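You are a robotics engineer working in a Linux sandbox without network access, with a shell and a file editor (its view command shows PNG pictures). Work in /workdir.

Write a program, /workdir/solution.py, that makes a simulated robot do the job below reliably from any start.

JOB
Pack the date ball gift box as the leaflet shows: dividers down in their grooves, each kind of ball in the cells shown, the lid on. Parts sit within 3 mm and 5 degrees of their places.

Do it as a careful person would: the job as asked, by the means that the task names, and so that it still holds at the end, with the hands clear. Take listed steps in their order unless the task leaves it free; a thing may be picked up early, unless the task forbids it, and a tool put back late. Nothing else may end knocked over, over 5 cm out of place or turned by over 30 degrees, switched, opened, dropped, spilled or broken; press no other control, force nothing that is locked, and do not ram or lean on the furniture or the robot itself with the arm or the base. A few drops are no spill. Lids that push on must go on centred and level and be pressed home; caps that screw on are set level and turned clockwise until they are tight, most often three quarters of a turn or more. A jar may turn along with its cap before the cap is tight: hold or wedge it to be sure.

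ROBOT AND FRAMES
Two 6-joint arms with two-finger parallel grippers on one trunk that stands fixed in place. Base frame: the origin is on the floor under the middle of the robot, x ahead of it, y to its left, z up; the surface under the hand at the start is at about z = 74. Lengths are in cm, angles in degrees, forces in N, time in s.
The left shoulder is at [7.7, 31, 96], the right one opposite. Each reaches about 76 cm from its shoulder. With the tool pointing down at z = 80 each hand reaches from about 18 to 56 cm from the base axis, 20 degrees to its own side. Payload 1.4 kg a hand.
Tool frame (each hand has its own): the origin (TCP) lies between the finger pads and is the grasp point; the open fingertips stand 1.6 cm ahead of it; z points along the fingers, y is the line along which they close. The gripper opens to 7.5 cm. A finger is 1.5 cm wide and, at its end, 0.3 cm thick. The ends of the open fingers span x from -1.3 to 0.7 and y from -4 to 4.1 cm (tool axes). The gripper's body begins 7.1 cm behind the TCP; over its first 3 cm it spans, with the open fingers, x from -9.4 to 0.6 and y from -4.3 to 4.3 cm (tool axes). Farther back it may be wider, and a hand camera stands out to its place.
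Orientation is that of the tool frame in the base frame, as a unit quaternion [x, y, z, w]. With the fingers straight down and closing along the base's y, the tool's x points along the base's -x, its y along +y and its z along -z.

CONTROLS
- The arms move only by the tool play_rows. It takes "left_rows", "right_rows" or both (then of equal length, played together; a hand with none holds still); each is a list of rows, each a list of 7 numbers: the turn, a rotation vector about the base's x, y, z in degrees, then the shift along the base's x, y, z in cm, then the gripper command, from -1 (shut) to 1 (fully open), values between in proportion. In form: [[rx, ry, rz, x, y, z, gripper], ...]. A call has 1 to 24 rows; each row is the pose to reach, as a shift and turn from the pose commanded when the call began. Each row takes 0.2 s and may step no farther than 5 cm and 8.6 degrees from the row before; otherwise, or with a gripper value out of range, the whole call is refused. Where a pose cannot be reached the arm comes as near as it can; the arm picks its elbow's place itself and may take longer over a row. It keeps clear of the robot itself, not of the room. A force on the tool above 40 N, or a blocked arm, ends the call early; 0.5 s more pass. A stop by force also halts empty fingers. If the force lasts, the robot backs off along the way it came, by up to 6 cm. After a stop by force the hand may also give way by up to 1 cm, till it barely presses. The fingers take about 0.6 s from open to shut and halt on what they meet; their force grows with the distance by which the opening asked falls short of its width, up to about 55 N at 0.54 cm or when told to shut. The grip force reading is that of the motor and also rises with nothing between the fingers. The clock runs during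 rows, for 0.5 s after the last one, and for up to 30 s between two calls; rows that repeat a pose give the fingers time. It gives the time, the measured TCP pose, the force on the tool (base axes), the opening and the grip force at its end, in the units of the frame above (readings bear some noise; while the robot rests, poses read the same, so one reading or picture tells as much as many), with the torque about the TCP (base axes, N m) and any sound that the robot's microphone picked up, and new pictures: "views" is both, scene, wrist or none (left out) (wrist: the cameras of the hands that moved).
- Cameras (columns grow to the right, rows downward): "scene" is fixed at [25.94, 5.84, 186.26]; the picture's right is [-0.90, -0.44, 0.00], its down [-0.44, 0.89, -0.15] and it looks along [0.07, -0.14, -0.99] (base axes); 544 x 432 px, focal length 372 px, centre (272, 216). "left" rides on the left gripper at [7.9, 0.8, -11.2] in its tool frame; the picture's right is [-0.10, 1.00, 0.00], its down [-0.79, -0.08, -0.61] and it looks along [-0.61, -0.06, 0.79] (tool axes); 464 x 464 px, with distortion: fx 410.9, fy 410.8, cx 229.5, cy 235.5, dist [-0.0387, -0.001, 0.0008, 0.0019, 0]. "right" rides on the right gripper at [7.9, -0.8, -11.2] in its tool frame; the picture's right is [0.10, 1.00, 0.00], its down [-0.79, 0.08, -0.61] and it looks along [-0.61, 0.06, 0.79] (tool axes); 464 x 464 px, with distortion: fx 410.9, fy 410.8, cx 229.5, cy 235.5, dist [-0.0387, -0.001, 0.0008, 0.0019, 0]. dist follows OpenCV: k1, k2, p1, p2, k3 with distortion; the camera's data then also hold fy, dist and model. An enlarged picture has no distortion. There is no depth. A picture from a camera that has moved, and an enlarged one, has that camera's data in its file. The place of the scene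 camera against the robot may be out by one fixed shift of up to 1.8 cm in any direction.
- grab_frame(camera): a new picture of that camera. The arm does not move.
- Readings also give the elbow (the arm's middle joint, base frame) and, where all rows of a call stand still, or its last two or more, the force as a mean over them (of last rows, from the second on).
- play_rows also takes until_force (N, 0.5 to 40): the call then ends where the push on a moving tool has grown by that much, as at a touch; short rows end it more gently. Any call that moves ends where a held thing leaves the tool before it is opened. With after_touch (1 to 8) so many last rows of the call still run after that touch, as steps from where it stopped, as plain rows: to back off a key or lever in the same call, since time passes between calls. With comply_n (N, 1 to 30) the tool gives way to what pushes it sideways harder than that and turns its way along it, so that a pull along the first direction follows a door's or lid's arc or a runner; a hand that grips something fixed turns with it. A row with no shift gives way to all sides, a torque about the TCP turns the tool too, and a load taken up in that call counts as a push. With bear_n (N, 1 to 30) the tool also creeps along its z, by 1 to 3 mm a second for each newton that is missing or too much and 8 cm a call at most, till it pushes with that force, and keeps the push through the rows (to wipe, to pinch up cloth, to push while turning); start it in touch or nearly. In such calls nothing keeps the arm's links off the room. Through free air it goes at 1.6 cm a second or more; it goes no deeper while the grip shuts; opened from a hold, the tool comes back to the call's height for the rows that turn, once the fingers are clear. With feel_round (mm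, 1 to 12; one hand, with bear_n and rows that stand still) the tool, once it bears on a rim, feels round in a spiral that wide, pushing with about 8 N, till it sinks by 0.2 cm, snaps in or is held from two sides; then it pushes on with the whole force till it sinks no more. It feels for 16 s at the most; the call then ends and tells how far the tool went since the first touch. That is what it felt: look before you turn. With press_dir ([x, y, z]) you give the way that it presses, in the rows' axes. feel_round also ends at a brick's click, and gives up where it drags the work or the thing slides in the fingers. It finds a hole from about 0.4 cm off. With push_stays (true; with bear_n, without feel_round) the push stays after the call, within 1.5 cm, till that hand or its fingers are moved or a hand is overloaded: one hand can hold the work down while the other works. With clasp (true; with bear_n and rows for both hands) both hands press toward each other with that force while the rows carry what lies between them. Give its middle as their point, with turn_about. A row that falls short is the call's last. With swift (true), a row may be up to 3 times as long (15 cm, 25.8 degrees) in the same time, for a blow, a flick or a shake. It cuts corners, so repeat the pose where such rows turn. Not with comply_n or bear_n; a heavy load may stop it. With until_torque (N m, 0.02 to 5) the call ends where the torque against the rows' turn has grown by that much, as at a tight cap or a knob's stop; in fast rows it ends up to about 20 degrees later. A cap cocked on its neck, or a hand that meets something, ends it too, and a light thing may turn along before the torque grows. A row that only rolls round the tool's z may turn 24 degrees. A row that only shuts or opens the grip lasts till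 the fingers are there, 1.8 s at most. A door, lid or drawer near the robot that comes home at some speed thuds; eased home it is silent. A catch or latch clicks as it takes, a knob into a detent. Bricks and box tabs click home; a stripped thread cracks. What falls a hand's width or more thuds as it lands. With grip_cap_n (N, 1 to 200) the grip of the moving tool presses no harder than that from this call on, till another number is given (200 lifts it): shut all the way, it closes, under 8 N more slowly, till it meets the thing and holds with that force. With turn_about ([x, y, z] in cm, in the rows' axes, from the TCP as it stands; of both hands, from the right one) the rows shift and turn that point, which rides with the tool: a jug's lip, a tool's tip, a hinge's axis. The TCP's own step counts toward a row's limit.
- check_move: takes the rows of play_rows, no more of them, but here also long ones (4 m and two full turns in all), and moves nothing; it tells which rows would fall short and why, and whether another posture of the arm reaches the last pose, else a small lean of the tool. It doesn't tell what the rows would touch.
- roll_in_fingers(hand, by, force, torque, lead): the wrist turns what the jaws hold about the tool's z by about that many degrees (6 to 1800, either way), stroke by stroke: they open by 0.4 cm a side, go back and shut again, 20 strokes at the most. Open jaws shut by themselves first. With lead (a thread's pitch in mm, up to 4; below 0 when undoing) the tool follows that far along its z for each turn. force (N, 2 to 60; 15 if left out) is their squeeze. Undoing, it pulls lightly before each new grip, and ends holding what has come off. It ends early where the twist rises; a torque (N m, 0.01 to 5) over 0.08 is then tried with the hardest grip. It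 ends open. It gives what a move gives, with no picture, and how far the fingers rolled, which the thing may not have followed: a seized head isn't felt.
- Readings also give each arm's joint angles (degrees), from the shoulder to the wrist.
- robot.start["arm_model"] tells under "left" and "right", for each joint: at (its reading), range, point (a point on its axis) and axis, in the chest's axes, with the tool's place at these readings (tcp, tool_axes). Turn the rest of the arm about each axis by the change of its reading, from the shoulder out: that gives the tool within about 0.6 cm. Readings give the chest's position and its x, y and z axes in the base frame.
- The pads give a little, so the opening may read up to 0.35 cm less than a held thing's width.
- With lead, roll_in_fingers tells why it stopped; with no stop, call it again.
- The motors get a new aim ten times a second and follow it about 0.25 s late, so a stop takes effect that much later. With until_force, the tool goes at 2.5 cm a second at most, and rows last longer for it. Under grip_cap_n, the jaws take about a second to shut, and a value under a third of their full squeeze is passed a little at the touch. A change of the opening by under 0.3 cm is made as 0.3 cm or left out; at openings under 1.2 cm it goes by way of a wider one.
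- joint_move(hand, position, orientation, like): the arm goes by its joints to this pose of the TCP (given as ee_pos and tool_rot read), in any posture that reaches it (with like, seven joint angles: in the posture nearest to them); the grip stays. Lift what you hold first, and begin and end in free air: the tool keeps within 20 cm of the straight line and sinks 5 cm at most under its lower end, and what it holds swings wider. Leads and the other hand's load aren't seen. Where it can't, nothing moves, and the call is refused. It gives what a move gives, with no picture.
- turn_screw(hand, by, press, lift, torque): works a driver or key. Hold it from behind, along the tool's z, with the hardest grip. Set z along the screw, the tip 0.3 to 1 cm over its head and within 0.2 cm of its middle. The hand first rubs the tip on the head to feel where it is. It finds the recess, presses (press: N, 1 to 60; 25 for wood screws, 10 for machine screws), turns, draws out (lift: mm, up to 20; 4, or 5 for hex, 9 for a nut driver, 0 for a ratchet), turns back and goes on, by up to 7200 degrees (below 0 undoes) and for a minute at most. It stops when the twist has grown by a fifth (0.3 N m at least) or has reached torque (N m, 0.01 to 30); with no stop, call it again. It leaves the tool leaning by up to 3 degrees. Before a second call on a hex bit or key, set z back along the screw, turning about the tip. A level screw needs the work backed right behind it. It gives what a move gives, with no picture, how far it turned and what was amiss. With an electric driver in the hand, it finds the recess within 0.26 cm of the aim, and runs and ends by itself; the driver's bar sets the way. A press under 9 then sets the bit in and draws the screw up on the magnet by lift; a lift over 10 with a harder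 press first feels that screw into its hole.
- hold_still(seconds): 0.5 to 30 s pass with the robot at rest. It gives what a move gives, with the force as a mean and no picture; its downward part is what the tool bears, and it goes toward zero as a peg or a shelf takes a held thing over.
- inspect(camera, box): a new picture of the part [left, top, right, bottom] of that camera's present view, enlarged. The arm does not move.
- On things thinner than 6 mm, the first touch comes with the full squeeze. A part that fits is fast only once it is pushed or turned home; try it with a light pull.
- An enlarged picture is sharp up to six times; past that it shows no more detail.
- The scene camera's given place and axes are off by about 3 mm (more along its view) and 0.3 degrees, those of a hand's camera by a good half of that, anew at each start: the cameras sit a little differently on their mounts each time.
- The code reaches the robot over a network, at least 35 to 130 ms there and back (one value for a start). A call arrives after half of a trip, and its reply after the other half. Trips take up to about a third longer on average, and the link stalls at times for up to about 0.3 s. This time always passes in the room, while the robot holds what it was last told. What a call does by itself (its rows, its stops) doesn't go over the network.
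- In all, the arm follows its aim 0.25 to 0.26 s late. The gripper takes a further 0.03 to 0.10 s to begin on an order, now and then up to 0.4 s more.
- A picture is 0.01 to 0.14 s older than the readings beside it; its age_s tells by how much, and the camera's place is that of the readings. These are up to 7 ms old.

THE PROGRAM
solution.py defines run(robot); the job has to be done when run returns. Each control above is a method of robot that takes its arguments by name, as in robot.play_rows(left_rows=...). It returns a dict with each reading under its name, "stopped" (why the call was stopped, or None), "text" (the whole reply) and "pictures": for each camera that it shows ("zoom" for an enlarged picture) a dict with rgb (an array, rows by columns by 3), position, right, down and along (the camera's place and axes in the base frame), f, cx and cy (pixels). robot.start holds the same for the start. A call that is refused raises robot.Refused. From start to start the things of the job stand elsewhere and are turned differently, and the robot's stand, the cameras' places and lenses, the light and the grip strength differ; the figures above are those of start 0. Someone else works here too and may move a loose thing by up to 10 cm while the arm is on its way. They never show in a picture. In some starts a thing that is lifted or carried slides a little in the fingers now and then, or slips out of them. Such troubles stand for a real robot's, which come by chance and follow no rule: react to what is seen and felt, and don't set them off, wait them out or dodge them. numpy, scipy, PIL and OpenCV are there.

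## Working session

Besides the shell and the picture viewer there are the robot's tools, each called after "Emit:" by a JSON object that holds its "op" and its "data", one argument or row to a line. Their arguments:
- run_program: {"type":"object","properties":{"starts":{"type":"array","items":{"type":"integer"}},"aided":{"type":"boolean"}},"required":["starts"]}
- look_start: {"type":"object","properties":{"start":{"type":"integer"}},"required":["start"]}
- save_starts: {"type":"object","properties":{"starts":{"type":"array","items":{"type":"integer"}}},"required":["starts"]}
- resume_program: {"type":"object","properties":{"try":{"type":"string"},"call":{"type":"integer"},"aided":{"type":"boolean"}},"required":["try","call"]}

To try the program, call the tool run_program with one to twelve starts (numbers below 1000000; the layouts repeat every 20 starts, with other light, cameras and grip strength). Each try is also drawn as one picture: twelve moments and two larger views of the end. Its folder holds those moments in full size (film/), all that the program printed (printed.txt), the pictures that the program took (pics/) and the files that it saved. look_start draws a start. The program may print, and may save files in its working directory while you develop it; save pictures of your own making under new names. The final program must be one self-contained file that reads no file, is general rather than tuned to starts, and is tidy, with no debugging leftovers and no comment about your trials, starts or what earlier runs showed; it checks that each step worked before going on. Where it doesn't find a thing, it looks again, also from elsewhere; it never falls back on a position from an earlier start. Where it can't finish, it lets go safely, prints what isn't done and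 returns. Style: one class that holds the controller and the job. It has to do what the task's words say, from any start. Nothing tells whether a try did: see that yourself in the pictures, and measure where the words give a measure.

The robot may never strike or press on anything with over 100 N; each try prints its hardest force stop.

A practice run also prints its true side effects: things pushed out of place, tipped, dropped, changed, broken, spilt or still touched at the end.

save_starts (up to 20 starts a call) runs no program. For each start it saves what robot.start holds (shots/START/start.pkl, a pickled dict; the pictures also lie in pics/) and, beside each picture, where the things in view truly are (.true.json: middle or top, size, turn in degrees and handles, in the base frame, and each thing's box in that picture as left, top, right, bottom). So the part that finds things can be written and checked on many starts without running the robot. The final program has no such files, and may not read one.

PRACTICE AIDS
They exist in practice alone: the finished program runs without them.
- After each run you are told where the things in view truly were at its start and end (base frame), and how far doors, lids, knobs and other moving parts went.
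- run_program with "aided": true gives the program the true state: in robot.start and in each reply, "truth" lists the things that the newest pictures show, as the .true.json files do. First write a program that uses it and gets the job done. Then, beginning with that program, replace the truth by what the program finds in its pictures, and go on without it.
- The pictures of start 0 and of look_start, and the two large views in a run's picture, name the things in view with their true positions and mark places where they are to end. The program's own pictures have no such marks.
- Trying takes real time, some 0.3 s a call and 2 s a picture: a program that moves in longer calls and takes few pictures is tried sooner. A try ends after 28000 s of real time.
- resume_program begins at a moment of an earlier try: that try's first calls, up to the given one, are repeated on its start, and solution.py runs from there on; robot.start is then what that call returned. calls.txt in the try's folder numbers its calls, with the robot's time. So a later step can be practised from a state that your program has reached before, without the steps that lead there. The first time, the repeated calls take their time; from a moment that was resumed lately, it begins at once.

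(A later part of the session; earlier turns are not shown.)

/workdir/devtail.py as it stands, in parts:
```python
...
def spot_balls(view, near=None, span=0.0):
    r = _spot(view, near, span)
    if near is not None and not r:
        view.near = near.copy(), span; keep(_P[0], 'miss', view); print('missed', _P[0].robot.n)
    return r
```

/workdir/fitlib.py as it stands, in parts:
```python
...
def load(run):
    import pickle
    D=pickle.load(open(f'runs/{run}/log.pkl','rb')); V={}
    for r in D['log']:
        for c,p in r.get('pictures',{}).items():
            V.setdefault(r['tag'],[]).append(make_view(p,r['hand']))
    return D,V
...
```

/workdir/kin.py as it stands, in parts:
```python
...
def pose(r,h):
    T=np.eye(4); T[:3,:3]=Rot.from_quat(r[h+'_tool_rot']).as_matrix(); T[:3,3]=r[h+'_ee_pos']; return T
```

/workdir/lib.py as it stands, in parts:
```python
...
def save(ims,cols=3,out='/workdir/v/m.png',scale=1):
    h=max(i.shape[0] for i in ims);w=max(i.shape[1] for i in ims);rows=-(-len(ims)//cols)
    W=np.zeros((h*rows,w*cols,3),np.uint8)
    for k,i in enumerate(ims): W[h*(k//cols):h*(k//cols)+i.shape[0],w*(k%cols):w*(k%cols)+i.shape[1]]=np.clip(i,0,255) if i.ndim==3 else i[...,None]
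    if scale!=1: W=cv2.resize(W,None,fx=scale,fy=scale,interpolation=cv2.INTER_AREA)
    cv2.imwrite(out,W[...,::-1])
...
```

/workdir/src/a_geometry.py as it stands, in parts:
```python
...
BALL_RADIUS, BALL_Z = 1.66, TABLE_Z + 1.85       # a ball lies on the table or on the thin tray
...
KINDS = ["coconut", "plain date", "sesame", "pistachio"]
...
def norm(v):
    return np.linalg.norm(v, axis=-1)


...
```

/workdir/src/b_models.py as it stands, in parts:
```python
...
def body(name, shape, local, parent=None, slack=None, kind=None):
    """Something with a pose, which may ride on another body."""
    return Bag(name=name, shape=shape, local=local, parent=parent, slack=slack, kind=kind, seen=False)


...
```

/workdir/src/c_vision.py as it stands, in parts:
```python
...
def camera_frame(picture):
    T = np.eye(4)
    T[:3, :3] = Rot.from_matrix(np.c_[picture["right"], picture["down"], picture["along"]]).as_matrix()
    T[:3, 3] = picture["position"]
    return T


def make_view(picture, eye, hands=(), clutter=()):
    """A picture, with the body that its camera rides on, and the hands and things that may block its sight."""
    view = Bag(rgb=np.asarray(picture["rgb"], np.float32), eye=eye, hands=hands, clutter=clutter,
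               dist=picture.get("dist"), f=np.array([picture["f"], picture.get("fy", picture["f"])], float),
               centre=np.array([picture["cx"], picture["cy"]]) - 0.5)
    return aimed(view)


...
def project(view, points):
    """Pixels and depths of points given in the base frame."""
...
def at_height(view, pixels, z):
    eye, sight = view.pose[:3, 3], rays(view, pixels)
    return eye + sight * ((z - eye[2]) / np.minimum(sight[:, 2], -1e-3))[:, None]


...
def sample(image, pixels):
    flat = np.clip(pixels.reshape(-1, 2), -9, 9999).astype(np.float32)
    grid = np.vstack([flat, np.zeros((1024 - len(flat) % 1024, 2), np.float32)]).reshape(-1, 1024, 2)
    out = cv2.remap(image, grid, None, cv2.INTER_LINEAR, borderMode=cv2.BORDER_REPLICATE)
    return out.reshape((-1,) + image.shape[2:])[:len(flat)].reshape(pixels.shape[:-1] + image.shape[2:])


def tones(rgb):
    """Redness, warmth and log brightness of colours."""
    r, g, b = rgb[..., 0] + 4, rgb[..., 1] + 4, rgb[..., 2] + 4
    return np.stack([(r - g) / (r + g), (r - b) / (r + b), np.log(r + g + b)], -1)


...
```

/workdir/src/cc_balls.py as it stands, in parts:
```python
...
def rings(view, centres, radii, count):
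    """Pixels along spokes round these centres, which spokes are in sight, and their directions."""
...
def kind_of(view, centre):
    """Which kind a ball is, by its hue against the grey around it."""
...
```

```bash
cd /workdir && cat lib.py; cat ed.py; cat build.py; ls runs/038_start50 | grep -v '^fit' | head -60; ls runs/038_start50/pics | wc -l; ls runs/038_start50/pics | head
```

```text
import sys,time,pickle,json,glob,copy
for f in sorted(glob.glob('/workdir/src/[a-d]*.py')): exec(open(f).read())
np.set_printoptions(precision=2,suppress=True,linewidth=170)
def draw(view, parts, k=1):
    im = cv2.resize(view.rgb.astype(np.uint8), None, fx=k, fy=k, interpolation=cv2.INTER_CUBIC)
    e = edges(aimed(view), parts)
    for p, h, t in zip(e.pixel, e.half, e.tone):
        a, b = ((p - 0.5 * h + .5) * k - .5) * 16, ((p + 0.5 * h + .5) * k - .5) * 16
        cv2.line(im, tuple(a.astype(int)), tuple(b.astype(int)), [(0, 255, 0), (0, 0, 255), (0, 255, 255)][t], 1, cv2.LINE_AA, 4)
    return im
def loadfit(run,n):
    views,parts,reaches,a,k=pickle.load(open(glob.glob(f'/workdir/runs/{run:03d}_*/fit{n:03d}.pkl')[0],'rb'))
    for v in views: v.rgb=v.rgb.astype(np.float32)
    return views,parts,reaches
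def save(ims,cols=3,out='/workdir/v/m.png',scale=1):
    h=max(i.shape[0] for i in ims);w=max(i.shape[1] for i in ims);rows=-(-len(ims)//cols)
    W=np.zeros((h*rows,w*cols,3),np.uint8)
    for k,i in enumerate(ims): W[h*(k//cols):h*(k//cols)+i.shape[0],w*(k%cols):w*(k%cols)+i.shape[1]]=np.clip(i,0,255) if i.ndim==3 else i[...,None]
    if scale!=1: W=cv2.resize(W,None,fx=scale,fy=scale,interpolation=cv2.INTER_AREA)
    cv2.imwrite(out,W[...,::-1])
def truth(st):
    things=[]
    for f in sorted(glob.glob(f'/workdir/shots/{st}/pics/*.true.json')):
        for t in json.load(open(f))['things']:
            if not any(t['name']==u['name'] and t['centre']==u['centre'] for u in things): things.append(t)
    return things
def true_frame(st,name,z=74):
    b=[t for t in truth(st) if t['name']==name]
    return frame((*b[0]['centre'][:2],z),wrap(b[0]['yaw']+90,180)) if b else None
def packer(st):
    for f in sorted(glob.glob('/workdir/src/[e-z]*.py'))[:0]: pass
    exec(''.join(open(f).read() for f in sorted(glob.glob('/workdir/src/[e-z]*.py'))),globals())
    P=Packer(Bag(start=pickle.load(open(f'/workdir/shots/{st}/start.pkl','rb'))))
    P.box.local=true_frame(st,'wooden gift box')
    return P
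def sub(p,old,new):
    s=open(p).read(); assert s.count(old)==1,(p,old,s.count(old)); open(p,'w').write(s.replace(old,new))
def cut(p,a,b,new):
    s=open(p).read(); i=s.index(a); j=s.index(b,i) if b else len(s); open(p,'w').write(s[:i]+new+s[j:])
A,B,C,CC,D,E_,F,G=['/workdir/src/'+n for n in ('a_geometry.py','b_models.py','c_vision.py','cc_balls.py','d_setup.py','e_arms.py','f_job.py','g_balls.py')]
T='/workdir/devtail.py'
"""python3 build.py [final] [resume=path] [script=code]"""
import sys,glob
src=''.join(open(f).read() for f in sorted(glob.glob('/workdir/src/*.py')))
o=dict(a.split('=',1) if '=' in a else (a,True) for a in sys.argv[1:])
if 'final' not in o:
    src+=f"\nRESUME={o.get('resume')!r}\nSCRIPT={o.get('script')!r}\nCHECKS=['set_divider','place_ball','close_lid','relay']\n"+open('/workdir/devtail.py').read()
    if 'quiet' in o: src+="\nVERBOSE=False\n"
open('/workdir/solution.py','w').write(src)
compile(src,'solution.py','exec'); print(len(src.split('\n')),'lines')
calls.txt
dev.txt
film
film.png
log.pkl
pics
printed.txt
solution.py
state015.pkl
state067.pkl
state097.pkl
state133.pkl
state162.pkl
state193.pkl
state236.pkl
state264.pkl
state291.pkl
state319.pkl
state348.pkl
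state374.pkl
state401.pkl
state423.pkl
state444.pkl
state483.pkl
state512.pkl
state531.pkl
530
000_left.json
000_left.png
000_right.json
000_right.png
000_scene.json
000_scene.png
004_right.json
004_right.png
006_right.json
006_right.png
```

```bash
cd /workdir && ls runs/038_start50/pics | grep png | awk -F_ '$1>=230 && $1<=240 || $1>=444 && $1<=460' | tr '\n' ' '; python3 - <<'E'
import pickle
L=pickle.load(open('/workdir/runs/038_start50/log.pkl','rb'))
for n in (235,236,237,446,447,448,449,560,600):
    t=L[n-1][2].get('truth') or []
    print(n,L[n-1][0],[(b['name'][:9],*[round(x,1) for x in b['centre']]) for b in t if 'ball' in b['name']])
E
```

```text
230_right.png 232_right.png 235_right.png 447_right.png 448_zoom.png 451_left.png 453_left.png 455_left.png 460_right.png 235 play_rows [('coconut b', 38.2, 26.3, 76.0), ('plain dat', 23.6, 25.5, 76.0), ('sesame ba', 28.8, 27.1, 76.0), ('pistachio', 30.1, 33.1, 75.7), ('coconut b', 43.8, 34.8, 75.6), ('plain dat', 43.9, 20.2, 76.0), ('sesame ba', 25.6, 20.4, 76.0), ('pistachio', 32.3, 20.7, 76.0), ('coconut b', 38.5, 20.9, 76.0)]
236 grab_frame [('coconut b', 38.2, 26.3, 76.0), ('plain dat', 23.6, 25.5, 76.0), ('sesame ba', 28.8, 27.1, 76.0), ('pistachio', 30.1, 33.1, 75.7), ('coconut b', 43.8, 34.8, 75.6), ('plain dat', 43.9, 20.2, 76.0), ('sesame ba', 25.6, 20.4, 76.0), ('pistachio', 32.3, 20.7, 76.0), ('coconut b', 38.5, 20.9, 76.0)]
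237 play_rows [('coconut b', 38.2, 26.3, 76.0), ('plain dat', 23.6, 25.5, 76.0), ('sesame ba', 28.8, 27.1, 76.0), ('pistachio', 30.1, 33.1, 75.7), ('coconut b', 43.8, 34.8, 75.6), ('plain dat', 43.9, 20.2, 76.0), ('sesame ba', 25.6, 20.4, 76.0), ('pistachio', 32.3, 20.7, 76.0), ('coconut b', 38.5, 20.9, 76.0)]
446 grab_frame [('coconut b', 32.6, 0.2, 76.4), ('plain dat', 35.0, -23.0, 76.4), ('sesame ba', 28.0, -0.4, 76.4), ('pistachio', 30.1, 33.1, 75.7), ('coconut b', 34.4, -18.3, 76.4), ('plain dat', 44.2, 20.2, 76.0), ('sesame ba', 33.3, -8.9, 76.4), ('pistachio', 28.4, -4.8, 76.4), ('coconut b', 38.8, 20.9, 76.0)]
447 play_rows [('coconut b', 32.6, 0.2, 76.4), ('plain dat', 35.0, -23.0, 76.4), ('sesame ba', 28.0, -0.4, 76.4), ('pistachio', 30.1, 33.1, 75.7), ('coconut b', 34.4, -18.3, 76.4), ('plain dat', 44.2, 20.2, 76.0), ('sesame ba', 33.3, -8.9, 76.4), ('pistachio', 28.4, -4.8, 76.4), ('coconut b', 38.8, 20.9, 76.0)]
448 grab_frame [('coconut b', 32.6, 0.2, 76.4), ('plain dat', 35.0, -23.0, 76.4), ('sesame ba', 28.0, -0.4, 76.4), ('pistachio', 30.1, 33.1, 75.7), ('coconut b', 34.4, -18.3, 76.4), ('plain dat', 44.2, 20.2, 76.0), ('sesame ba', 33.3, -8.9, 76.4), ('pistachio', 28.4, -4.8, 76.4), ('coconut b', 38.8, 20.9, 76.0)]
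449 play_rows [('coconut b', 32.6, 0.2, 76.4), ('plain dat', 35.0, -23.0, 76.4), ('sesame ba', 28.0, -0.4, 76.4), ('pistachio', 30.1, 33.1, 75.7), ('coconut b', 34.4, -18.3, 76.4), ('plain dat', 44.2, 20.2, 76.0), ('sesame ba', 33.3, -8.9, 76.4), ('pistachio', 28.4, -4.8, 76.4), ('coconut b', 38.8, 20.9, 76.0)]
560 grab_frame [('plain dat', 35.0, -23.0, 76.4), ('sesame ba', 28.0, -0.4, 76.4), ('pistachio', 30.4, -23.5, 79.2), ('coconut b', 34.4, -18.3, 76.4), ('plain dat', 44.1, 20.4, 76.0), ('sesame ba', 33.3, -8.9, 76.4), ('pistachio', 28.4, -4.8, 76.4), ('coconut b', 29.3, -14.0, 76.4), ('plain dat', 33.1, -4.3, 76.4)]
600 play_rows [('coconut b', 32.6, 0.2, 76.4), ('plain dat', 35.0, -23.0, 76.4), ('sesame ba', 28.0, -0.4, 76.4), ('pistachio', 30.4, -23.5, 76.4), ('coconut b', 34.4, -18.3, 76.4), ('plain dat', 44.1, 20.4, 76.0), ('sesame ba', 33.3, -8.9, 76.4), ('pistachio', 28.4, -4.8, 76.4), ('coconut b', 29.3, -14.0, 76.4)]
```

```bash
cd /workdir && sed -n 230,240p runs/038_start50/calls.txt | cut -c1-150; ls runs/038_start50/pics | grep png | tr '\n' ' ' | cut -c1500-3000
```

```text
230 339.5 s play_rows
231 343.3 s play_rows
232 343.3 s grab_frame
233 348.5 s play_rows
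234 348.6 s grab_frame
235 352.3 s play_rows
236 352.3 s grab_frame
237 358.7 s play_rows
238 362.1 s play_rows
239 362.1 s grab_frame
240 364.2 s play_rows
t.png 283_left.png 286_left.png 292_right.png 293_left.png 294_zoom.png 296_left.png 297_zoom.png 301_left.png 302_zoom.png 305_left.png 307_left.png 309_left.png 314_right.png 315_left.png 316_zoom.png 319_left.png 320_zoom.png 324_left.png 325_zoom.png 330_left.png 331_zoom.png 333_left.png 335_left.png 337_left.png 341_left.png 344_left.png 349_right.png 350_left.png 351_zoom.png 353_left.png 354_zoom.png 360_left.png 361_zoom.png 365_right.png 367_right.png 369_right.png 375_left.png 376_right.png 377_zoom.png 381_right.png 382_zoom.png 385_right.png 386_zoom.png 390_right.png 391_zoom.png 395_left.png 397_left.png 399_left.png 406_right.png 407_left.png 408_zoom.png 413_left.png 414_zoom.png 418_left.png 419_zoom.png 425_right.png 427_right.png 429_right.png 435_left.png 436_right.png 437_zoom.png 441_right.png 442_zoom.png 447_right.png 448_zoom.png 451_left.png 453_left.png 455_left.png 460_right.png 461_left.png 462_zoom.png 464_left.png 465_zoom.png 470_left.png 471_zoom.png 473_left.png 475_left.png 477_left.png 482_right.png 483_left.png 484_zoom.png 486_left.png 487_zoom.png 491_left.png 492_zoom.png 495_left.png 497_left.png 499_left.png 501_left.png 506_right.png 507_left.png 508_zoom.png 513_left.png 514_zoom.png 519_left.png 520_zoom.png 526_left.png 527_zoom.png 532_left.png 533_zoom.png 536_left.png 538_left.png 540_left.png 543_left.png 550_right.png 551_left.png 552_zoom.png 556_left.png 557_zoom.png 562_left.png 563_zoom.png 566_left.png 568_left.png 570_l
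```

```bash
cd /workdir && cat >> lib.py <<'E'
def picmap(d):
    """call number -> picture file"""
    import os
    L=pickle.load(open(d+'/log.pkl','rb')); fs=sorted((f for f in os.listdir(d+'/pics') if f.endswith('.png') and not f.startswith('000')),key=lambda f:int(f.split('_')[0]))
    calls=[n+1 for n,l in enumerate(L) if l[0] in('grab_frame','inspect')]
    return L,{n:d+'/pics/'+f for n,f in zip(calls,fs)}
def rawview(f):
    p=json.load(open(f[:-4]+'.json')); p['rgb']=cv2.imread(f)[...,::-1]
    eye=body('eye',None,camera_frame(p)); eye.mount=np.eye(4); eye.width=7.5
    return make_view(p,eye)
E
python3 - <<'E'
exec(open('/workdir/lib.py').read())
L,M=picmap('/workdir/runs/038_start50')
print(len(M),[ (n,f[-14:]) for n,f in M.items() if 230<n<240 or 444<n<456])
print(json.load(open(M[236][:-4]+'.json')).keys())
save([cv2.imread(M[n])[...,::-1] for n in [236]+[n for n in M if 445<n<456][:3]],2)
E
```

```text
262 [(232, 's/268_left.png'), (234, 's/270_left.png'), (236, 's/272_left.png'), (239, 's/276_left.png'), (446, 's/495_left.png'), (448, 's/497_left.png'), (450, 's/499_left.png'), (452, 's/501_left.png')]
dict_keys(['position', 'right', 'down', 'along', 'f', 'cx', 'cy', 'fy', 'dist', 'model', 'age_s'])
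```

View /workdir/v/m.png

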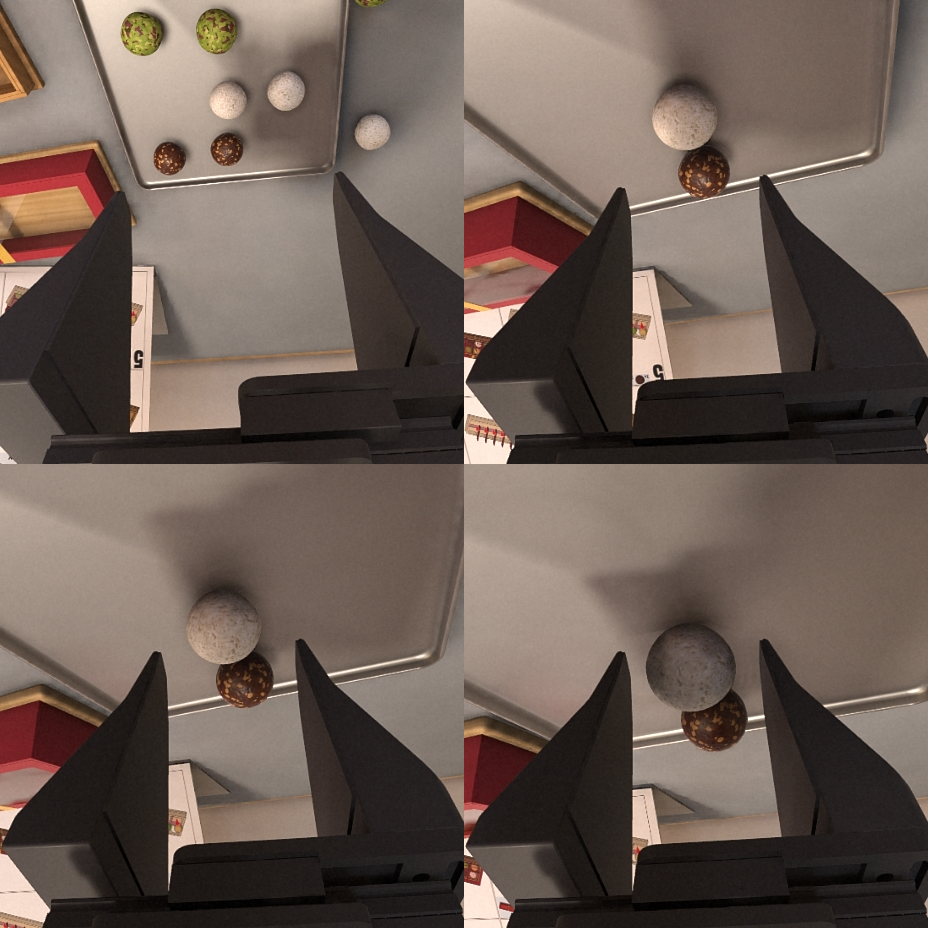

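```bash
cd /workdir && cat > an40.py <<'E'
exec(open('/workdir/lib.py').read())
import os
from multiprocessing import Pool
def one(job):
    f,balls,tag=job
    v=rawview(f); out=[]
    if v.dist is None: return out
    for c in spot_balls(v):
        g=at_height(v,project(v,c)[0],BALL_Z)[0]
        d=[norm(np.array(b['centre'][:2])-g[:2]) for b in balls]
        k=int(np.argmin(d))
        if d[k]<2.0 and balls[k]['centre'][2]<76.2:
            col=sample(v.rgb, rings(v,c,BALL_RADIUS*np.linspace(0.1,1.6,16),72)[0])
            out.append((tag,f,[n for n,kk in enumerate(KINDS) if balls[k]['name'].startswith(kk)][0],norm(c-v.pose[:3,3]),col.astype(np.float16),kind_of(v,c)))
    return out
jobs=[]
for d in sorted(glob.glob('/workdir/runs/0[23]*')):
    try: L,M=picmap(d)
    except Exception as e: continue
    js=[]
    for n,f in M.items():
        balls=[b for b in (L[n-1][2].get('truth') or []) if 'ball' in b['name']]
        if 'left' in f[-9:] and sum(b['centre'][2]<76.2 for b in balls)>=2:
            p=json.load(open(f[:-4]+'.json'))
            if p['position'][1]>12 and p['along'][2]<-0.5: js.append((f,balls,d[-11:]))
    jobs+=js[::max(1,len(js)//10)]
for d in sorted(glob.glob('/workdir/shots/*')):
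    for f in glob.glob(d+'/pics/*_left.png')+glob.glob(d+'/pics/*_right.png'):
        tj=f[:-4]+'.true.json'
        if os.path.exists(tj):
            balls=[b for b in json.load(open(tj))['things'] if 'ball' in b['name']]
            if balls: jobs.append((f,balls,'shot'+d.split('/')[-1]))
print(len(jobs))
with Pool(os.cpu_count()) as p: R=sum(p.map(one,jobs),[])
pickle.dump(R,open('/workdir/v/kinds.pkl','wb'))
print(len(R),len({r[0] for r in R}),sum(r[2]!=r[5] for r in R))
E
nproc; time python3 an40.py
```

```text
2
334
881 66 7
real	0m57.859s
user	1m42.098s
sys	0m2.773s
```

```bash
cd /workdir && cat > an41.py <<'E'
exec(open('/workdir/lib.py').read())
R=pickle.load(open('/workdir/v/kinds.pkl','rb'))
print([(r[0],r[1][-13:],r[2],r[5]) for r in R if r[2]!=r[5]])
K=np.array([r[2] for r in R]); C=np.array([r[4] for r in R],np.float32)
T=tones(C[:,:,:7].mean((1,2)))
G=[]
for c in C:
    a=tones(c[:,-4:].reshape(-1,3)); G.append(np.median(a[a[:,1]<=np.median(a[:,1])],0))
G=np.array(G)
print('grey',np.percentile(G,[0,1,5,50,95,99,100],axis=0).T)
tex=np.log(C[:,:,:7].sum(-1)+12).reshape(len(C),-1).std(1)
sat=tones(C[:,:,:7])[...,1].reshape(len(C),-1)
import matplotlib; matplotlib.use('Agg'); import matplotlib.pyplot as plt
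f,ax=plt.subplots(2,2,figsize=(11,9)); col=np.array(['gray','brown','orange','green'])[K]
ax[0,0].scatter(T[:,1],T[:,0],c=col,s=6); ax[0,0].set_title('raw redness vs warmth')
ax[0,1].scatter((T-G)[:,1],(T-G)[:,0],c=col,s=6); ax[0,1].set_title('minus grey')
ax[1,0].scatter(T[:,1],T[:,2],c=col,s=6); ax[1,0].set_title('raw brightness vs warmth')
ax[1,1].scatter((T-G)[:,1],(T-G)[:,2],c=col,s=6); ax[1,1].set_title('rel brightness vs warmth')
plt.tight_layout(); plt.savefig('/workdir/v/m.png',dpi=80)
E
python3 an41.py
```

```text
[('031_start21', '/309_left.png', 0, 1), ('031_start21', '/309_left.png', 0, 1), ('038_start50', '/270_left.png', 0, 1), ('038_start50', '/286_left.png', 3, 2), ('038_start50', '/473_left.png', 0, 1), ('038_start50', '/477_left.png', 3, 2), ('shot0', '000_right.png', 1, 2)]
grey [[-0.04 -0.03 -0.02  0.01  0.05  0.07  0.08]
 [-0.07 -0.06 -0.04  0.03  0.1   0.12  0.16]
 [ 4.79  5.16  5.38  5.88  6.36  6.57  6.65]]Traceback (most recent call last):
  File "/workdir/an41.py", line 13, in <module>
    import matplotlib; matplotlib.use('Agg'); import matplotlib.pyplot as plt
    ^^^^^^^^^^^^^^^^^
ModuleNotFoundError: No module named 'matplotlib'
```

```bash
cd /workdir && cat >> lib.py <<'E'
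def scatter(x,y,k,title,size=440):
    im=np.full((size,size,3),255,np.uint8); lo,hi=np.array([min(x),min(y)]),np.array([max(x),max(y)])
    cols=[(120,120,120),(140,40,0),(255,160,0),(0,170,0),(0,0,255),(255,0,255)]
    for a,b,c in zip(x,y,k):
        p=(np.array([a,b])-lo)/(hi-lo)*(size-60)+30; cv2.circle(im,(int(p[0]),int(size-p[1])),2,cols[c],-1)
    cv2.putText(im,f'{title} x[{lo[0]:.2f},{hi[0]:.2f}] y[{lo[1]:.2f},{hi[1]:.2f}]',(4,14),0,0.42,(0,0,0))
    return im
E
python3 - <<'E'
s=open('/workdir/an41.py').read(); s=s[:s.index('import matplotlib')]
s+='''
D=T-G
save([scatter(T[:,1],T[:,0],K,'raw red vs warm'),scatter(D[:,1],D[:,0],K,'rel red vs warm'),scatter(T[:,1],T[:,2],K,'raw bright vs warm'),scatter(D[:,1],D[:,2],K,'rel bright vs warm')],2)
'''
open('/workdir/an41.py','w').write(s)
E
python3 an41.py | tail -1
```

```text
 [ 4.79  5.16  5.38  5.88  6.36  6.57  6.65]]
```

View /workdir/v/m.png

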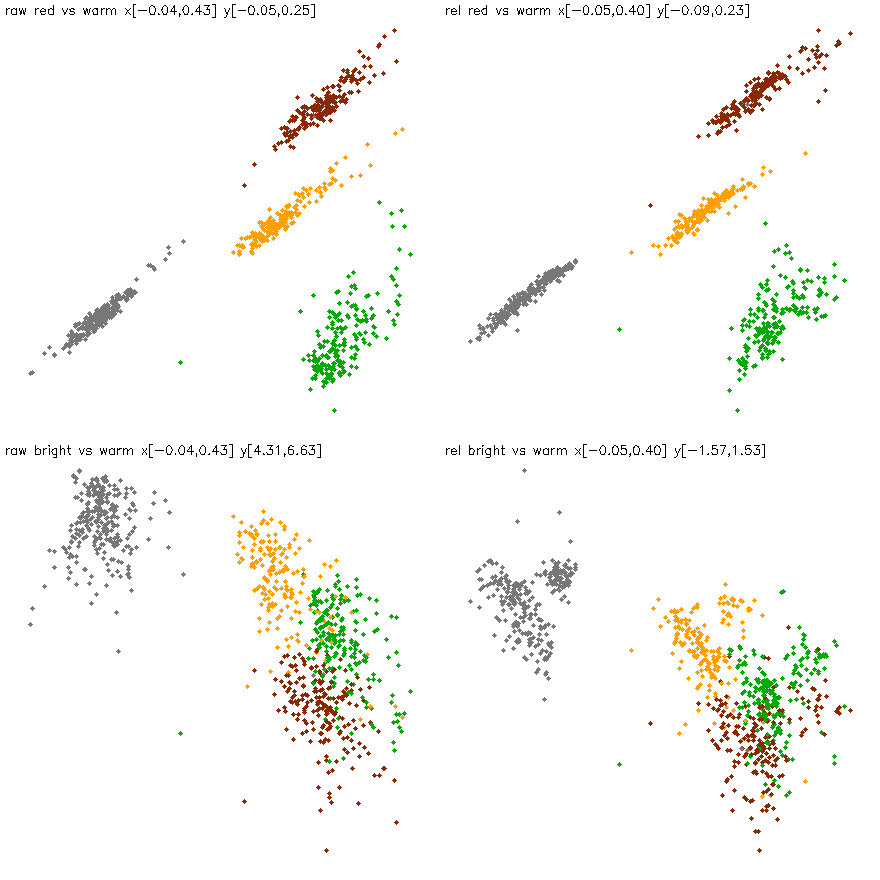

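```bash
cd /workdir && python3 - <<'E'
s=open('/workdir/an41.py').read(); s=s[:s.index('D=T-G')]
s+='''
def st(v): return ' | '.join(f'{np.min(v[K==k]):.3f} {np.percentile(v[K==k],1):.3f} {np.median(v[K==k]):.3f} {np.percentile(v[K==k],99):.3f} {np.max(v[K==k]):.3f}' for k in range(4))
for name,TT in (('mean',T),('med',np.median(tones(C[:,:,:7]).reshape(len(C),-1,3),1)),('mean8',tones(C[:,:,:8].mean((1,2))))):
  for g in (0,0.5,1):
    D=TT-g*G
    print(name,g,'warm',st(D[:,1]))
    for sl in (0.4,0.5,0.6): print('    ',sl,st(D[:,0]-sl*D[:,1]))
D=T-G
bad=[i for i in range(len(K)) if K[i]>0 and D[i,1]<0.18]
print([(R[i][0],R[i][1][-13:],K[i],round(R[i][3])) for i in bad])
'''
open('/workdir/an42.py','w').write(s)
E
python3 an42.py | tail -38
```

```text
 [ 4.79  5.16  5.38  5.88  6.36  6.57  6.65]]
mean 0 warm -0.044 -0.021 0.044 0.133 0.324 | 0.224 0.261 0.322 0.399 0.415 | 0.211 0.217 0.263 0.387 0.421 | 0.144 0.299 0.340 0.420 0.431
     0.4 -0.007 -0.004 0.006 0.024 0.057 | 0.037 0.045 0.060 0.084 0.085 | -0.021 -0.018 -0.009 0.008 0.009 | -0.185 -0.163 -0.139 -0.063 -0.044
     0.5 -0.008 -0.007 0.001 0.012 0.025 | 0.012 0.015 0.028 0.045 0.051 | -0.050 -0.046 -0.036 -0.024 -0.020 | -0.219 -0.199 -0.173 -0.100 -0.083
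     0.6 -0.014 -0.012 -0.004 0.008 0.011 | -0.024 -0.021 -0.003 0.012 0.022 | -0.087 -0.083 -0.062 -0.048 -0.046 | -0.252 -0.235 -0.207 -0.141 -0.099
mean 0.5 warm -0.037 -0.018 0.033 0.086 0.301 | 0.193 0.257 0.307 0.368 0.379 | 0.192 0.202 0.248 0.356 0.364 | 0.135 0.294 0.326 0.398 0.405
     0.4 -0.009 -0.005 0.004 0.016 0.057 | 0.027 0.040 0.058 0.077 0.083 | -0.022 -0.021 -0.012 0.001 0.001 | -0.189 -0.162 -0.139 -0.070 -0.048
     0.5 -0.008 -0.006 0.001 0.009 0.028 | 0.004 0.008 0.028 0.043 0.047 | -0.050 -0.048 -0.037 -0.025 -0.023 | -0.219 -0.196 -0.172 -0.106 -0.083
     0.6 -0.011 -0.010 -0.003 0.007 0.008 | -0.033 -0.023 -0.002 0.010 0.018 | -0.086 -0.079 -0.062 -0.046 -0.044 | -0.249 -0.232 -0.204 -0.142 -0.097
mean 1 warm -0.054 -0.042 0.019 0.073 0.279 | 0.163 0.232 0.293 0.390 0.402 | 0.140 0.172 0.225 0.299 0.349 | 0.125 0.258 0.306 0.384 0.395
     0.4 -0.022 -0.011 0.004 0.011 0.057 | 0.017 0.027 0.058 0.073 0.081 | -0.028 -0.027 -0.014 -0.004 -0.002 | -0.193 -0.172 -0.139 -0.080 -0.053
     0.5 -0.023 -0.009 0.001 0.008 0.030 | -0.015 0.000 0.029 0.042 0.044 | -0.053 -0.050 -0.037 -0.026 -0.024 | -0.220 -0.199 -0.170 -0.111 -0.082
     0.6 -0.023 -0.011 -0.002 0.008 0.010 | -0.051 -0.028 -0.000 0.013 0.014 | -0.084 -0.078 -0.061 -0.046 -0.041 | -0.246 -0.232 -0.201 -0.142 -0.095
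med 0 warm -0.050 -0.022 0.044 0.133 0.339 | 0.215 0.289 0.338 0.409 0.412 | 0.214 0.216 0.264 0.394 0.430 | 0.024 0.300 0.345 0.430 0.438
     0.4 -0.009 -0.005 0.006 0.024 0.063 | 0.033 0.048 0.068 0.093 0.100 | -0.021 -0.020 -0.010 0.007 0.010 | -0.198 -0.177 -0.153 -0.103 -0.014
     0.5 -0.013 -0.009 0.001 0.012 0.030 | 0.011 0.014 0.035 0.059 0.062 | -0.053 -0.048 -0.037 -0.024 -0.021 | -0.233 -0.215 -0.187 -0.138 -0.016
     0.6 -0.018 -0.013 -0.003 0.009 0.012 | -0.020 -0.019 0.001 0.024 0.028 | -0.091 -0.088 -0.063 -0.049 -0.047 | -0.267 -0.256 -0.222 -0.176 -0.019
med 0.5 warm -0.039 -0.020 0.032 0.087 0.317 | 0.185 0.270 0.327 0.374 0.384 | 0.198 0.202 0.251 0.365 0.373 | 0.015 0.298 0.329 0.404 0.410
     0.4 -0.011 -0.007 0.004 0.016 0.063 | 0.023 0.043 0.067 0.086 0.097 | -0.023 -0.022 -0.013 -0.001 0.000 | -0.202 -0.182 -0.152 -0.105 -0.013
     0.5 -0.013 -0.009 0.001 0.010 0.032 | 0.003 0.014 0.034 0.055 0.061 | -0.053 -0.050 -0.038 -0.026 -0.024 | -0.233 -0.218 -0.186 -0.138 -0.015
     0.6 -0.014 -0.011 -0.002 0.007 0.009 | -0.032 -0.016 0.002 0.022 0.025 | -0.089 -0.084 -0.063 -0.047 -0.046 | -0.264 -0.255 -0.220 -0.175 -0.016
med 1 warm -0.056 -0.044 0.018 0.071 0.295 | 0.154 0.245 0.312 0.398 0.403 | 0.146 0.171 0.228 0.309 0.355 | 0.005 0.263 0.311 0.390 0.400
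     0.4 -0.024 -0.011 0.004 0.013 0.063 | 0.013 0.043 0.066 0.084 0.095 | -0.029 -0.028 -0.014 -0.005 -0.003 | -0.206 -0.191 -0.152 -0.107 -0.013
     0.5 -0.024 -0.010 0.001 0.010 0.034 | -0.016 0.014 0.034 0.053 0.063 | -0.055 -0.052 -0.039 -0.027 -0.023 | -0.234 -0.222 -0.184 -0.139 -0.013
     0.6 -0.024 -0.011 -0.001 0.009 0.011 | -0.053 -0.019 0.004 0.023 0.031 | -0.088 -0.080 -0.062 -0.046 -0.042 | -0.261 -0.254 -0.216 -0.172 -0.014
mean8 0 warm -0.037 -0.021 0.045 0.133 0.322 | 0.221 0.268 0.324 0.398 0.408 | 0.211 0.219 0.264 0.387 0.420 | 0.160 0.302 0.342 0.421 0.432
     0.4 -0.007 -0.004 0.006 0.023 0.057 | 0.036 0.045 0.061 0.084 0.085 | -0.021 -0.019 -0.009 0.008 0.009 | -0.182 -0.162 -0.139 -0.068 -0.042
     0.5 -0.008 -0.007 0.001 0.012 0.026 | 0.013 0.015 0.029 0.045 0.051 | -0.050 -0.046 -0.036 -0.024 -0.020 | -0.215 -0.198 -0.173 -0.106 -0.080
     0.6 -0.014 -0.012 -0.004 0.008 0.011 | -0.022 -0.020 -0.004 0.011 0.022 | -0.087 -0.082 -0.063 -0.048 -0.045 | -0.249 -0.234 -0.207 -0.147 -0.108
mean8 0.5 warm -0.037 -0.014 0.034 0.086 0.300 | 0.190 0.265 0.309 0.366 0.373 | 0.191 0.202 0.249 0.354 0.362 | 0.150 0.297 0.327 0.394 0.403
     0.4 -0.009 -0.005 0.004 0.016 0.057 | 0.026 0.040 0.059 0.076 0.082 | -0.022 -0.021 -0.012 0.000 0.001 | -0.186 -0.161 -0.139 -0.075 -0.046
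     0.5 -0.008 -0.006 0.001 0.009 0.028 | 0.004 0.007 0.028 0.044 0.047 | -0.050 -0.048 -0.037 -0.025 -0.023 | -0.216 -0.194 -0.172 -0.109 -0.080
     0.6 -0.011 -0.010 -0.003 0.007 0.008 | -0.032 -0.022 -0.002 0.010 0.017 | -0.086 -0.078 -0.062 -0.045 -0.044 | -0.246 -0.230 -0.204 -0.144 -0.105
mean8 1 warm -0.054 -0.042 0.019 0.073 0.278 | 0.160 0.231 0.294 0.390 0.399 | 0.139 0.174 0.227 0.299 0.347 | 0.141 0.258 0.306 0.386 0.393
     0.4 -0.022 -0.011 0.004 0.011 0.057 | 0.016 0.026 0.059 0.073 0.079 | -0.028 -0.027 -0.014 -0.004 -0.002 | -0.190 -0.171 -0.139 -0.080 -0.051
     0.5 -0.022 -0.009 0.001 0.008 0.030 | -0.013 -0.001 0.029 0.042 0.043 | -0.053 -0.050 -0.038 -0.026 -0.023 | -0.216 -0.197 -0.170 -0.111 -0.080
     0.6 -0.023 -0.011 -0.002 0.008 0.010 | -0.050 -0.027 -0.001 0.013 0.015 | -0.084 -0.078 -0.061 -0.045 -0.040 | -0.243 -0.228 -0.202 -0.141 -0.103
[('021_start13', '/011_left.png', np.int64(2), 40), ('/021_start2', '/010_left.png', np.int64(2), 39), ('/026_start6', '/544_left.png', np.int64(2), 18), ('038_start48', '/619_left.png', np.int64(1), 25), ('038_start52', '/370_left.png', np.int64(3), 45), ('038_start53', '/318_left.png', np.int64(2), 14)]
```

```bash
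cd /workdir && for s in 47 53 40; do echo "--- $s"; grep -nE "^take|took|surveyed|missed|!!" runs/038_start$s/dev.txt | cut -c1-170 | awk '/took False|missed|!!/{print prev; print; next} {prev=$0}' | uniq; done
```

```text
--- 47
513:take left plain date [46.55 26.34 75.85] 7
523: !! 352 play_rows stopped in row 3 (left hand): the held thing left the tool; the commanded pose is now the measured one ['stopped in row 3 (left hand): the held thin
513:take left plain date [46.55 26.34 75.85] 7
525:took False width 0.0 force 6.9 in hand [-0.14  0.    1.07]
552:took True width 2.92 force 3.1 in hand [-0.34  0.    1.28]
553: !! 372 play_rows stopped in row 5 (left hand): the held thing left the tool; the commanded pose is now the measured one ['stopped in row 5 (left hand): the held thin
1019:take left pistachio [25.49 45.53 75.85] 28
1020: !! 708 play_rows None ["left hand out of reach, approached as far as the arm can: row 8 (row 8: the arm would meet the robot's body; short by 0.4 cm and 2.0 degrees
1149:take left coconut [48.63 46.82 75.85] 21
1157:took False width 4.84 force 0.0 in hand [49.3  45.59 75.34]
--- 53
760:take left plain date [51.69 44.01 75.85] 21
768:took False width 0.65 force 0.0 in hand [0.06 0.   1.21]
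783:take left plain date [51.17 44.67 75.85] 21
794:took False width 1.29 force 0.1 in hand [-0.05  0.    1.25]
--- 40
833:took True width 3.01 force 6.0 in hand [-0.1   0.    1.11]
872: !! 620 play_rows None ['left hand out of reach, approached as far as the arm can: row 6 (row 6: joint 3 at its end (1 is at the shoulder); short by 2.1 cm and 2.0 de
874:take right sesame [35.36 22.32 75.85] 35
875: !! 621 play_rows None ['right hand out of reach, approached as far as the arm can: row 6 (row 6: the arm would meet the other arm; short by 1.6 cm and 0.0 degrees)']
874:take right sesame [35.36 22.32 75.85] 35
877:missed 622
874:take right sesame [35.36 22.32 75.85] 35
879:took False width 4.9 force 3.0 in hand [35.36 22.32 75.85]
913:take right pistachio [35.75 10.13 76.2 ] 28
925:took False width 4.8 force 0.2 in hand [35.42 10.69 76.24]
940:take right pistachio [35.77 10.36 75.85] 14
952:took False width 4.77 force 0.0 in hand [35.47 10.76 76.22]
940:take right pistachio [35.77 10.36 75.85] 14
953: !! 684 play_rows None ["right hand out of reach, approached as far as the arm can: row 5 (row 5: the arm can't take that pose from this posture; short by 1.0 cm and 
940:take right pistachio [35.77 10.36 75.85] 14
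955: !! 685 play_rows None ['left hand out of reach, approached as far as the arm can: row 11 (row 11: the arm would meet the other arm; short by 2.9 cm and 1.0 degrees)'
940:take right pistachio [35.77 10.36 75.85] 14
964: !! 687 play_rows None ['left hand out of reach, approached as far as the arm can: row 2 (row 2: the arm would meet the other arm; short by 2.5 cm and 3.0 degrees)']
966:surveyed 2 [(2, 35, 22), (3, 35, 10)]
969: !! 689 play_rows None ['left hand out of reach, approached as far as the arm can: row 1 (row 1: the arm would meet the other arm; short by 2.2 cm and 1.0 degrees)']
```

```bash
cd /workdir && sed -n 513,556p runs/038_start47/dev.txt | cut -c1-190; python3 - <<'E'
exec(open('/workdir/lib.py').read())
L,M=picmap('/workdir/runs/038_start47')
for n in range(345,373):
    name,kw,r=L[n-1]
    b=[b for b in r.get('truth') or [] if 'plain' in b['name'] and b['centre'][1]>15]
    print(n,name,r.get('left_ee_pos'),r.get('left_grip_width'),r.get('left_finger_force'),[x['centre'] for x in b])
ns=[n for n in M if 344<n<374]; print(ns)
save([cv2.imread(M[n])[...,::-1] for n in ns],4,scale=0.6)
E
```

```text
take left plain date [46.55 26.34 75.85] 7
  l c342 dq[-32.08  -3.34   2.43  -0.29   0.7   -0.13] err[-0.11  0.2   0.03  0.09  0.2  -0.04] xyz[-0.07  0.15 -0.15] sd -0.28 0.85
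 pin [47.19 26.25 75.85] seen [ 0. -0. -0.]
  l c344 dq[ 0.11  5.88  0.2  -6.5  -0.17  0.14] err[ 0.11 -0.37 -0.11  0.18 -0.2   0.18] xyz[ 0.06 -0.16  0.3 ] sd -0.16 0.93
 pin [46.91 26.23 76.28] seen [ 0.28  0.03 -0.44] [-0.32  0.01  0.47]
  l c346 dq[-0.06  3.65  1.68 -5.11  0.24  0.01] err[-0.13 -0.05 -0.31  0.27  0.08  0.02] xyz[0.11 0.1  0.16] sd -0.14 0.94
 pin [46.87 26.2  76.18] seen [-0.27  0.03  0.58] [-0.2  -0.    0.07]
  l c348 dq[0.   0.   0.   0.   0.18 0.  ] err[ 0.04 -0.14  0.1  -0.1  -0.01  0.1 ] xyz[ 0.02 -0.04  0.06] sd -0.14 0.94
  l c349 dq[ 0.    0.48  0.    0.   -0.59  0.  ] err[ 0.04 -0.09  0.    0.01  0.07  0.  ] xyz[ 0.02 -0.01  0.07] sd -0.14 0.94
 pin [46.81 26.17 76.17] seen [-0.14  0.04  0.08] [-0.21 -0.06  0.09]
 !! 352 play_rows stopped in row 3 (left hand): the held thing left the tool; the commanded pose is now the measured one ['stopped in row 3 (left hand): the held thing left the tool; the com
  l c352 dq[-0.   -4.26 -3.49  7.75  0.   -0.  ] err[ 0.07  0.51  0.65 -1.17  0.07  0.01] xyz[-0.01 -0.03 -0.64] sd -0.14 0.94
took False width 0.0 force 6.9 in hand [-0.14  0.    1.07]
  r c353 dq[-61.67  13.62 -22.61  27.91  30.98   9.96] err[ 0.38  0.83 -0.32 -0.28  0.32  0.53] xyz[ 0.3  -0.12 -0.24] sd -0.32 0.66
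  l c354 dq[ 42.75 -23.1    1.18  22.79   7.01  47.72] err[-0.23 -0.31  0.82 -0.87 -0.32 -0.62] xyz[ 0.06  0.06 -0.17] sd -0.14 0.94
 fit211 c355 0.1s box:118/0.94 sho:21/1.00 l=0.94[-0.09  0.1   0.13 -0.17 -0.26  0.1 ]
 fit212 c355 0.1s box:289/0.91 sho:21/0.91 l=0.90[-0.05 -0.08 -0.03 -0.02  0.02 -0.  ]
 fit213 c355 0.1s box:67/0.57 sho:25/0.78 l=0.67[-0.04  0.18  0.18 -0.02  0.03  0.17]
 fit214 c355 0.1s box:182/0.59 sho:24/0.75 l=0.62[-0.12 -0.16 -0.06 -0.02  0.04 -0.07]
 fit215 c355 0.1s box:65/0.68 sho:0/0.00 l=0.73[-0.26  0.01  0.09  0.21  0.06  0.09]
 fit216 c355 0.1s box:171/0.67 sho:0/0.00 l=0.69[ 0.09 -0.01  0.04 -0.   -0.03  0.01]
 fit217 c355 0.1s box:293/0.92 sho:22/0.92 l=0.90[-0.04 -0.03 -0.01 -0.01  0.02 -0.01]
  l c356 dq[-66.68 -36.93  27.37   7.3   -8.95 -65.87] err[ 0.79 -0.04  0.07  0.46  0.44  0.99] xyz[-0.17 -0.26 -0.01] sd -0.13 0.94
  l c358 dq[  5.78  24.8  -22.92  -2.73   0.4    5.61] err[ 0.22  0.1  -0.38  0.32  0.35  0.45] xyz[ 0.02 -0.05  0.12] sd -0.16 0.93
surveyed 10 [(1, 46, 27), (0, 35, 37), (3, 25, 46), (0, 49, 47), (3, 34, 26), (2, 35, 45), (3, 28, 31), (2, 28, 38), (1, 46, 32), (1, 49, 38)]
== checkpoint 359
== place_ball 7 1
  r c360 dq[-0.31 -0.87  0.41  0.3  -0.29 -0.53] err[ 0.04  0.35 -0.14 -0.13  0.05  0.43] xyz[ 0.1  -0.06 -0.1 ] sd -0.42 0.73
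take left plain date [46.47 26.85 75.85] 7
  l c361 dq[ 16.32  29.1   -4.26 -22.98   1.48  11.52] err[ 0.19 -0.26  0.5   0.17  0.23  0.48] xyz[-0.31 -0.07 -0.02] sd -0.07 0.98
 pin [46.7  26.49 76.56] seen [-0.32  0.05  0.58]
  l c363 dq[ 0.21  4.84  0.66 -5.99 -0.15  0.03] err[-0.06 -0.12 -0.31  0.72 -0.11 -0.03] xyz[-0.09  0.03  0.22] sd -0.04 1.0
 pin [46.62 26.43 76.63] seen [-0.24  0.12  0.5 ] [-0.09 -0.04  0.1 ]
  l c365 dq[ 0.14  4.    1.77 -6.18  0.11  0.17] err[ 0.04 -0.11 -0.21 -0.21  0.09  0.09] xyz[ 0.26 -0.04  0.16] sd -0.0 1.02
 pin [46.8  26.32 76.26] seen [-0.28  0.07  0.47] [ 0.34 -0.17 -0.52]
  l c367 dq[0.   0.   0.04 0.   0.   0.  ] err[-0.15 -0.17  0.25 -0.04 -0.02 -0.01] xyz[-0.08  0.12  0.02] sd -0.0 1.02
  l c368 dq[ 0.    1.06 -0.65  0.    0.    0.83] err[-0.09 -0.12  0.31 -0.07 -0.1  -0.13] xyz[-0.12  0.06 -0.03] sd -0.0 1.02
 pin [46.91 26.31 76.09] seen [ 0.24 -0.16 -0.35] [ 0.31 -0.03 -0.42]
  l c371 dq[-0.   -4.29 -3.48  7.77  0.   -0.  ] err[ 0.02  0.09  0.31 -0.15 -0.01  0.  ] xyz[-0.14 -0.   -0.19] sd -0.03 1.04
took True width 2.92 force 3.1 in hand [-0.34  0.    1.28]
 !! 372 play_rows stopped in row 5 (left hand): the held thing left the tool; the commanded pose is now the measured one ['stopped in row 5 (left hand): the held thing left the tool; the com
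  l c372 dq[27.1  -7.38 12.66 -5.66 -0.12 -0.97] err[-16.07   0.32  -4.77   4.03  -0.15  -0.33] xyz[5.71 9.46 1.7 ] sd -0.03 1.04
  r c373 dq[ 69.78 -11.56  21.64 -33.11 -27.44  -1.71] err[-0.69  0.26  0.76 -0.5   0.24 -0.39] xyz[ 0.16 -0.46 -0.52] sd -0.49 0.67
  r c374 dq[-69.17  10.99 -22.45  33.78  27.08   1.67] err[ 0.22  0.97 -0.44 -0.93  0.25  0.51] xyz[ 0.48 -0.39 -0.27] sd -0.69 0.53
345 grab_frame None None None [[52.0, 36.6, 76.0], [48.9, 30.2, 76.0], [49.3, 24.2, 76.0]]
346 play_rows [48.43, 24.83, 78.01] 4.81 0.0 [[52.0, 36.6, 76.0], [48.9, 30.2, 76.0], [49.3, 24.2, 76.0]]
347 grab_frame None None None [[52.0, 36.6, 76.0], [48.9, 30.2, 76.0], [49.3, 24.2, 76.0]]
348 play_rows [48.44, 24.83, 78.06] 4.81 0.2 [[52.0, 36.6, 76.0], [48.9, 30.2, 76.0], [49.3, 24.2, 76.0]]
349 play_rows [48.29, 24.67, 77.78] 4.81 0.0 [[52.0, 36.6, 76.0], [48.9, 30.2, 76.0], [49.3, 24.2, 76.0]]
350 grab_frame None None None [[52.0, 36.6, 76.0], [48.9, 30.2, 76.0], [49.3, 24.2, 76.0]]
351 play_rows [48.27, 24.62, 77.77] 2.95 2.5 [[52.0, 36.6, 76.0], [48.9, 30.2, 76.0], [49.5, 24.6, 76.0]]
352 play_rows [48.26, 24.59, 81.63] 0.0 6.9 [[52.0, 36.6, 76.0], [48.9, 30.2, 76.0], [49.1, 24.7, 76.0]]
353 play_rows [48.26, 24.61, 81.62] 0.0 6.6 [[52.0, 36.6, 76.0], [48.9, 30.2, 76.0], [49.1, 24.7, 76.0]]
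354 play_rows [28.66, 1.32, 96.38] 0.0 6.2 [[52.0, 36.6, 76.0], [48.9, 30.2, 76.0], [49.1, 24.7, 76.0]]
355 grab_frame None None None [[52.0, 36.6, 76.0], [48.9, 30.2, 76.0], [49.1, 24.7, 76.0]]
356 play_rows [23.89, 36.07, 101.04] 0.0 5.9 [[52.0, 36.6, 76.0], [48.9, 30.2, 76.0], [49.1, 24.7, 76.0]]
357 grab_frame None None None [[52.0, 36.6, 76.0], [48.9, 30.2, 76.0]]
358 play_rows [36.0, 36.0, 101.17] 0.0 6.5 [[52.0, 36.6, 76.0], [48.9, 30.2, 76.0]]
359 grab_frame None None None [[52.0, 36.6, 76.0], [48.9, 30.2, 76.0]]
360 play_rows [36.02, 35.99, 101.19] 0.0 7.0 [[52.0, 36.6, 76.0], [48.9, 30.2, 76.0]]
361 play_rows [46.59, 25.62, 85.25] 4.77 0.1 [[52.0, 36.6, 76.0], [48.9, 30.2, 76.0]]
362 grab_frame None None None [[52.0, 36.6, 76.0], [48.9, 30.2, 76.0], [49.1, 24.7, 76.0]]
363 play_rows [47.58, 25.31, 81.73] 4.77 0.0 [[52.0, 36.6, 76.0], [48.9, 30.2, 76.0], [49.1, 24.7, 76.0]]
364 grab_frame None None None [[52.0, 36.6, 76.0], [48.9, 30.2, 76.0], [49.1, 24.7, 76.0]]
365 play_rows [48.27, 25.14, 78.27] 4.77 0.0 [[52.0, 36.6, 76.0], [48.9, 30.2, 76.0], [49.1, 24.7, 76.0]]
366 grab_frame None None None [[52.0, 36.6, 76.0], [48.9, 30.2, 76.0], [49.1, 24.7, 76.0]]
367 play_rows [48.15, 25.25, 78.25] 4.77 0.2 [[52.0, 36.6, 76.0], [48.9, 30.2, 76.0], [49.1, 24.7, 76.0]]
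368 play_rows [48.1, 25.24, 77.71] 4.77 0.1 [[52.0, 36.6, 76.0], [48.9, 30.2, 76.0], [49.1, 24.7, 76.0]]
369 grab_frame None None None [[52.0, 36.6, 76.0], [48.9, 30.2, 76.0], [49.1, 24.7, 76.0]]
370 play_rows [48.15, 25.24, 77.79] 2.92 2.8 [[52.0, 36.6, 76.0], [48.9, 30.2, 76.0], [49.4, 25.3, 76.0]]
371 play_rows [48.01, 25.24, 82.1] 2.92 3.1 [[52.0, 36.6, 76.0], [48.9, 30.2, 76.0], [49.2, 25.3, 80.2]]
372 play_rows [44.11, 18.02, 83.79] 0.0 44.7 [[52.0, 36.6, 76.0], [48.9, 30.2, 76.0], [48.4, 21.4, 76.0]]
[345, 347, 350, 355, 357, 359, 362, 364, 366, 369]
```

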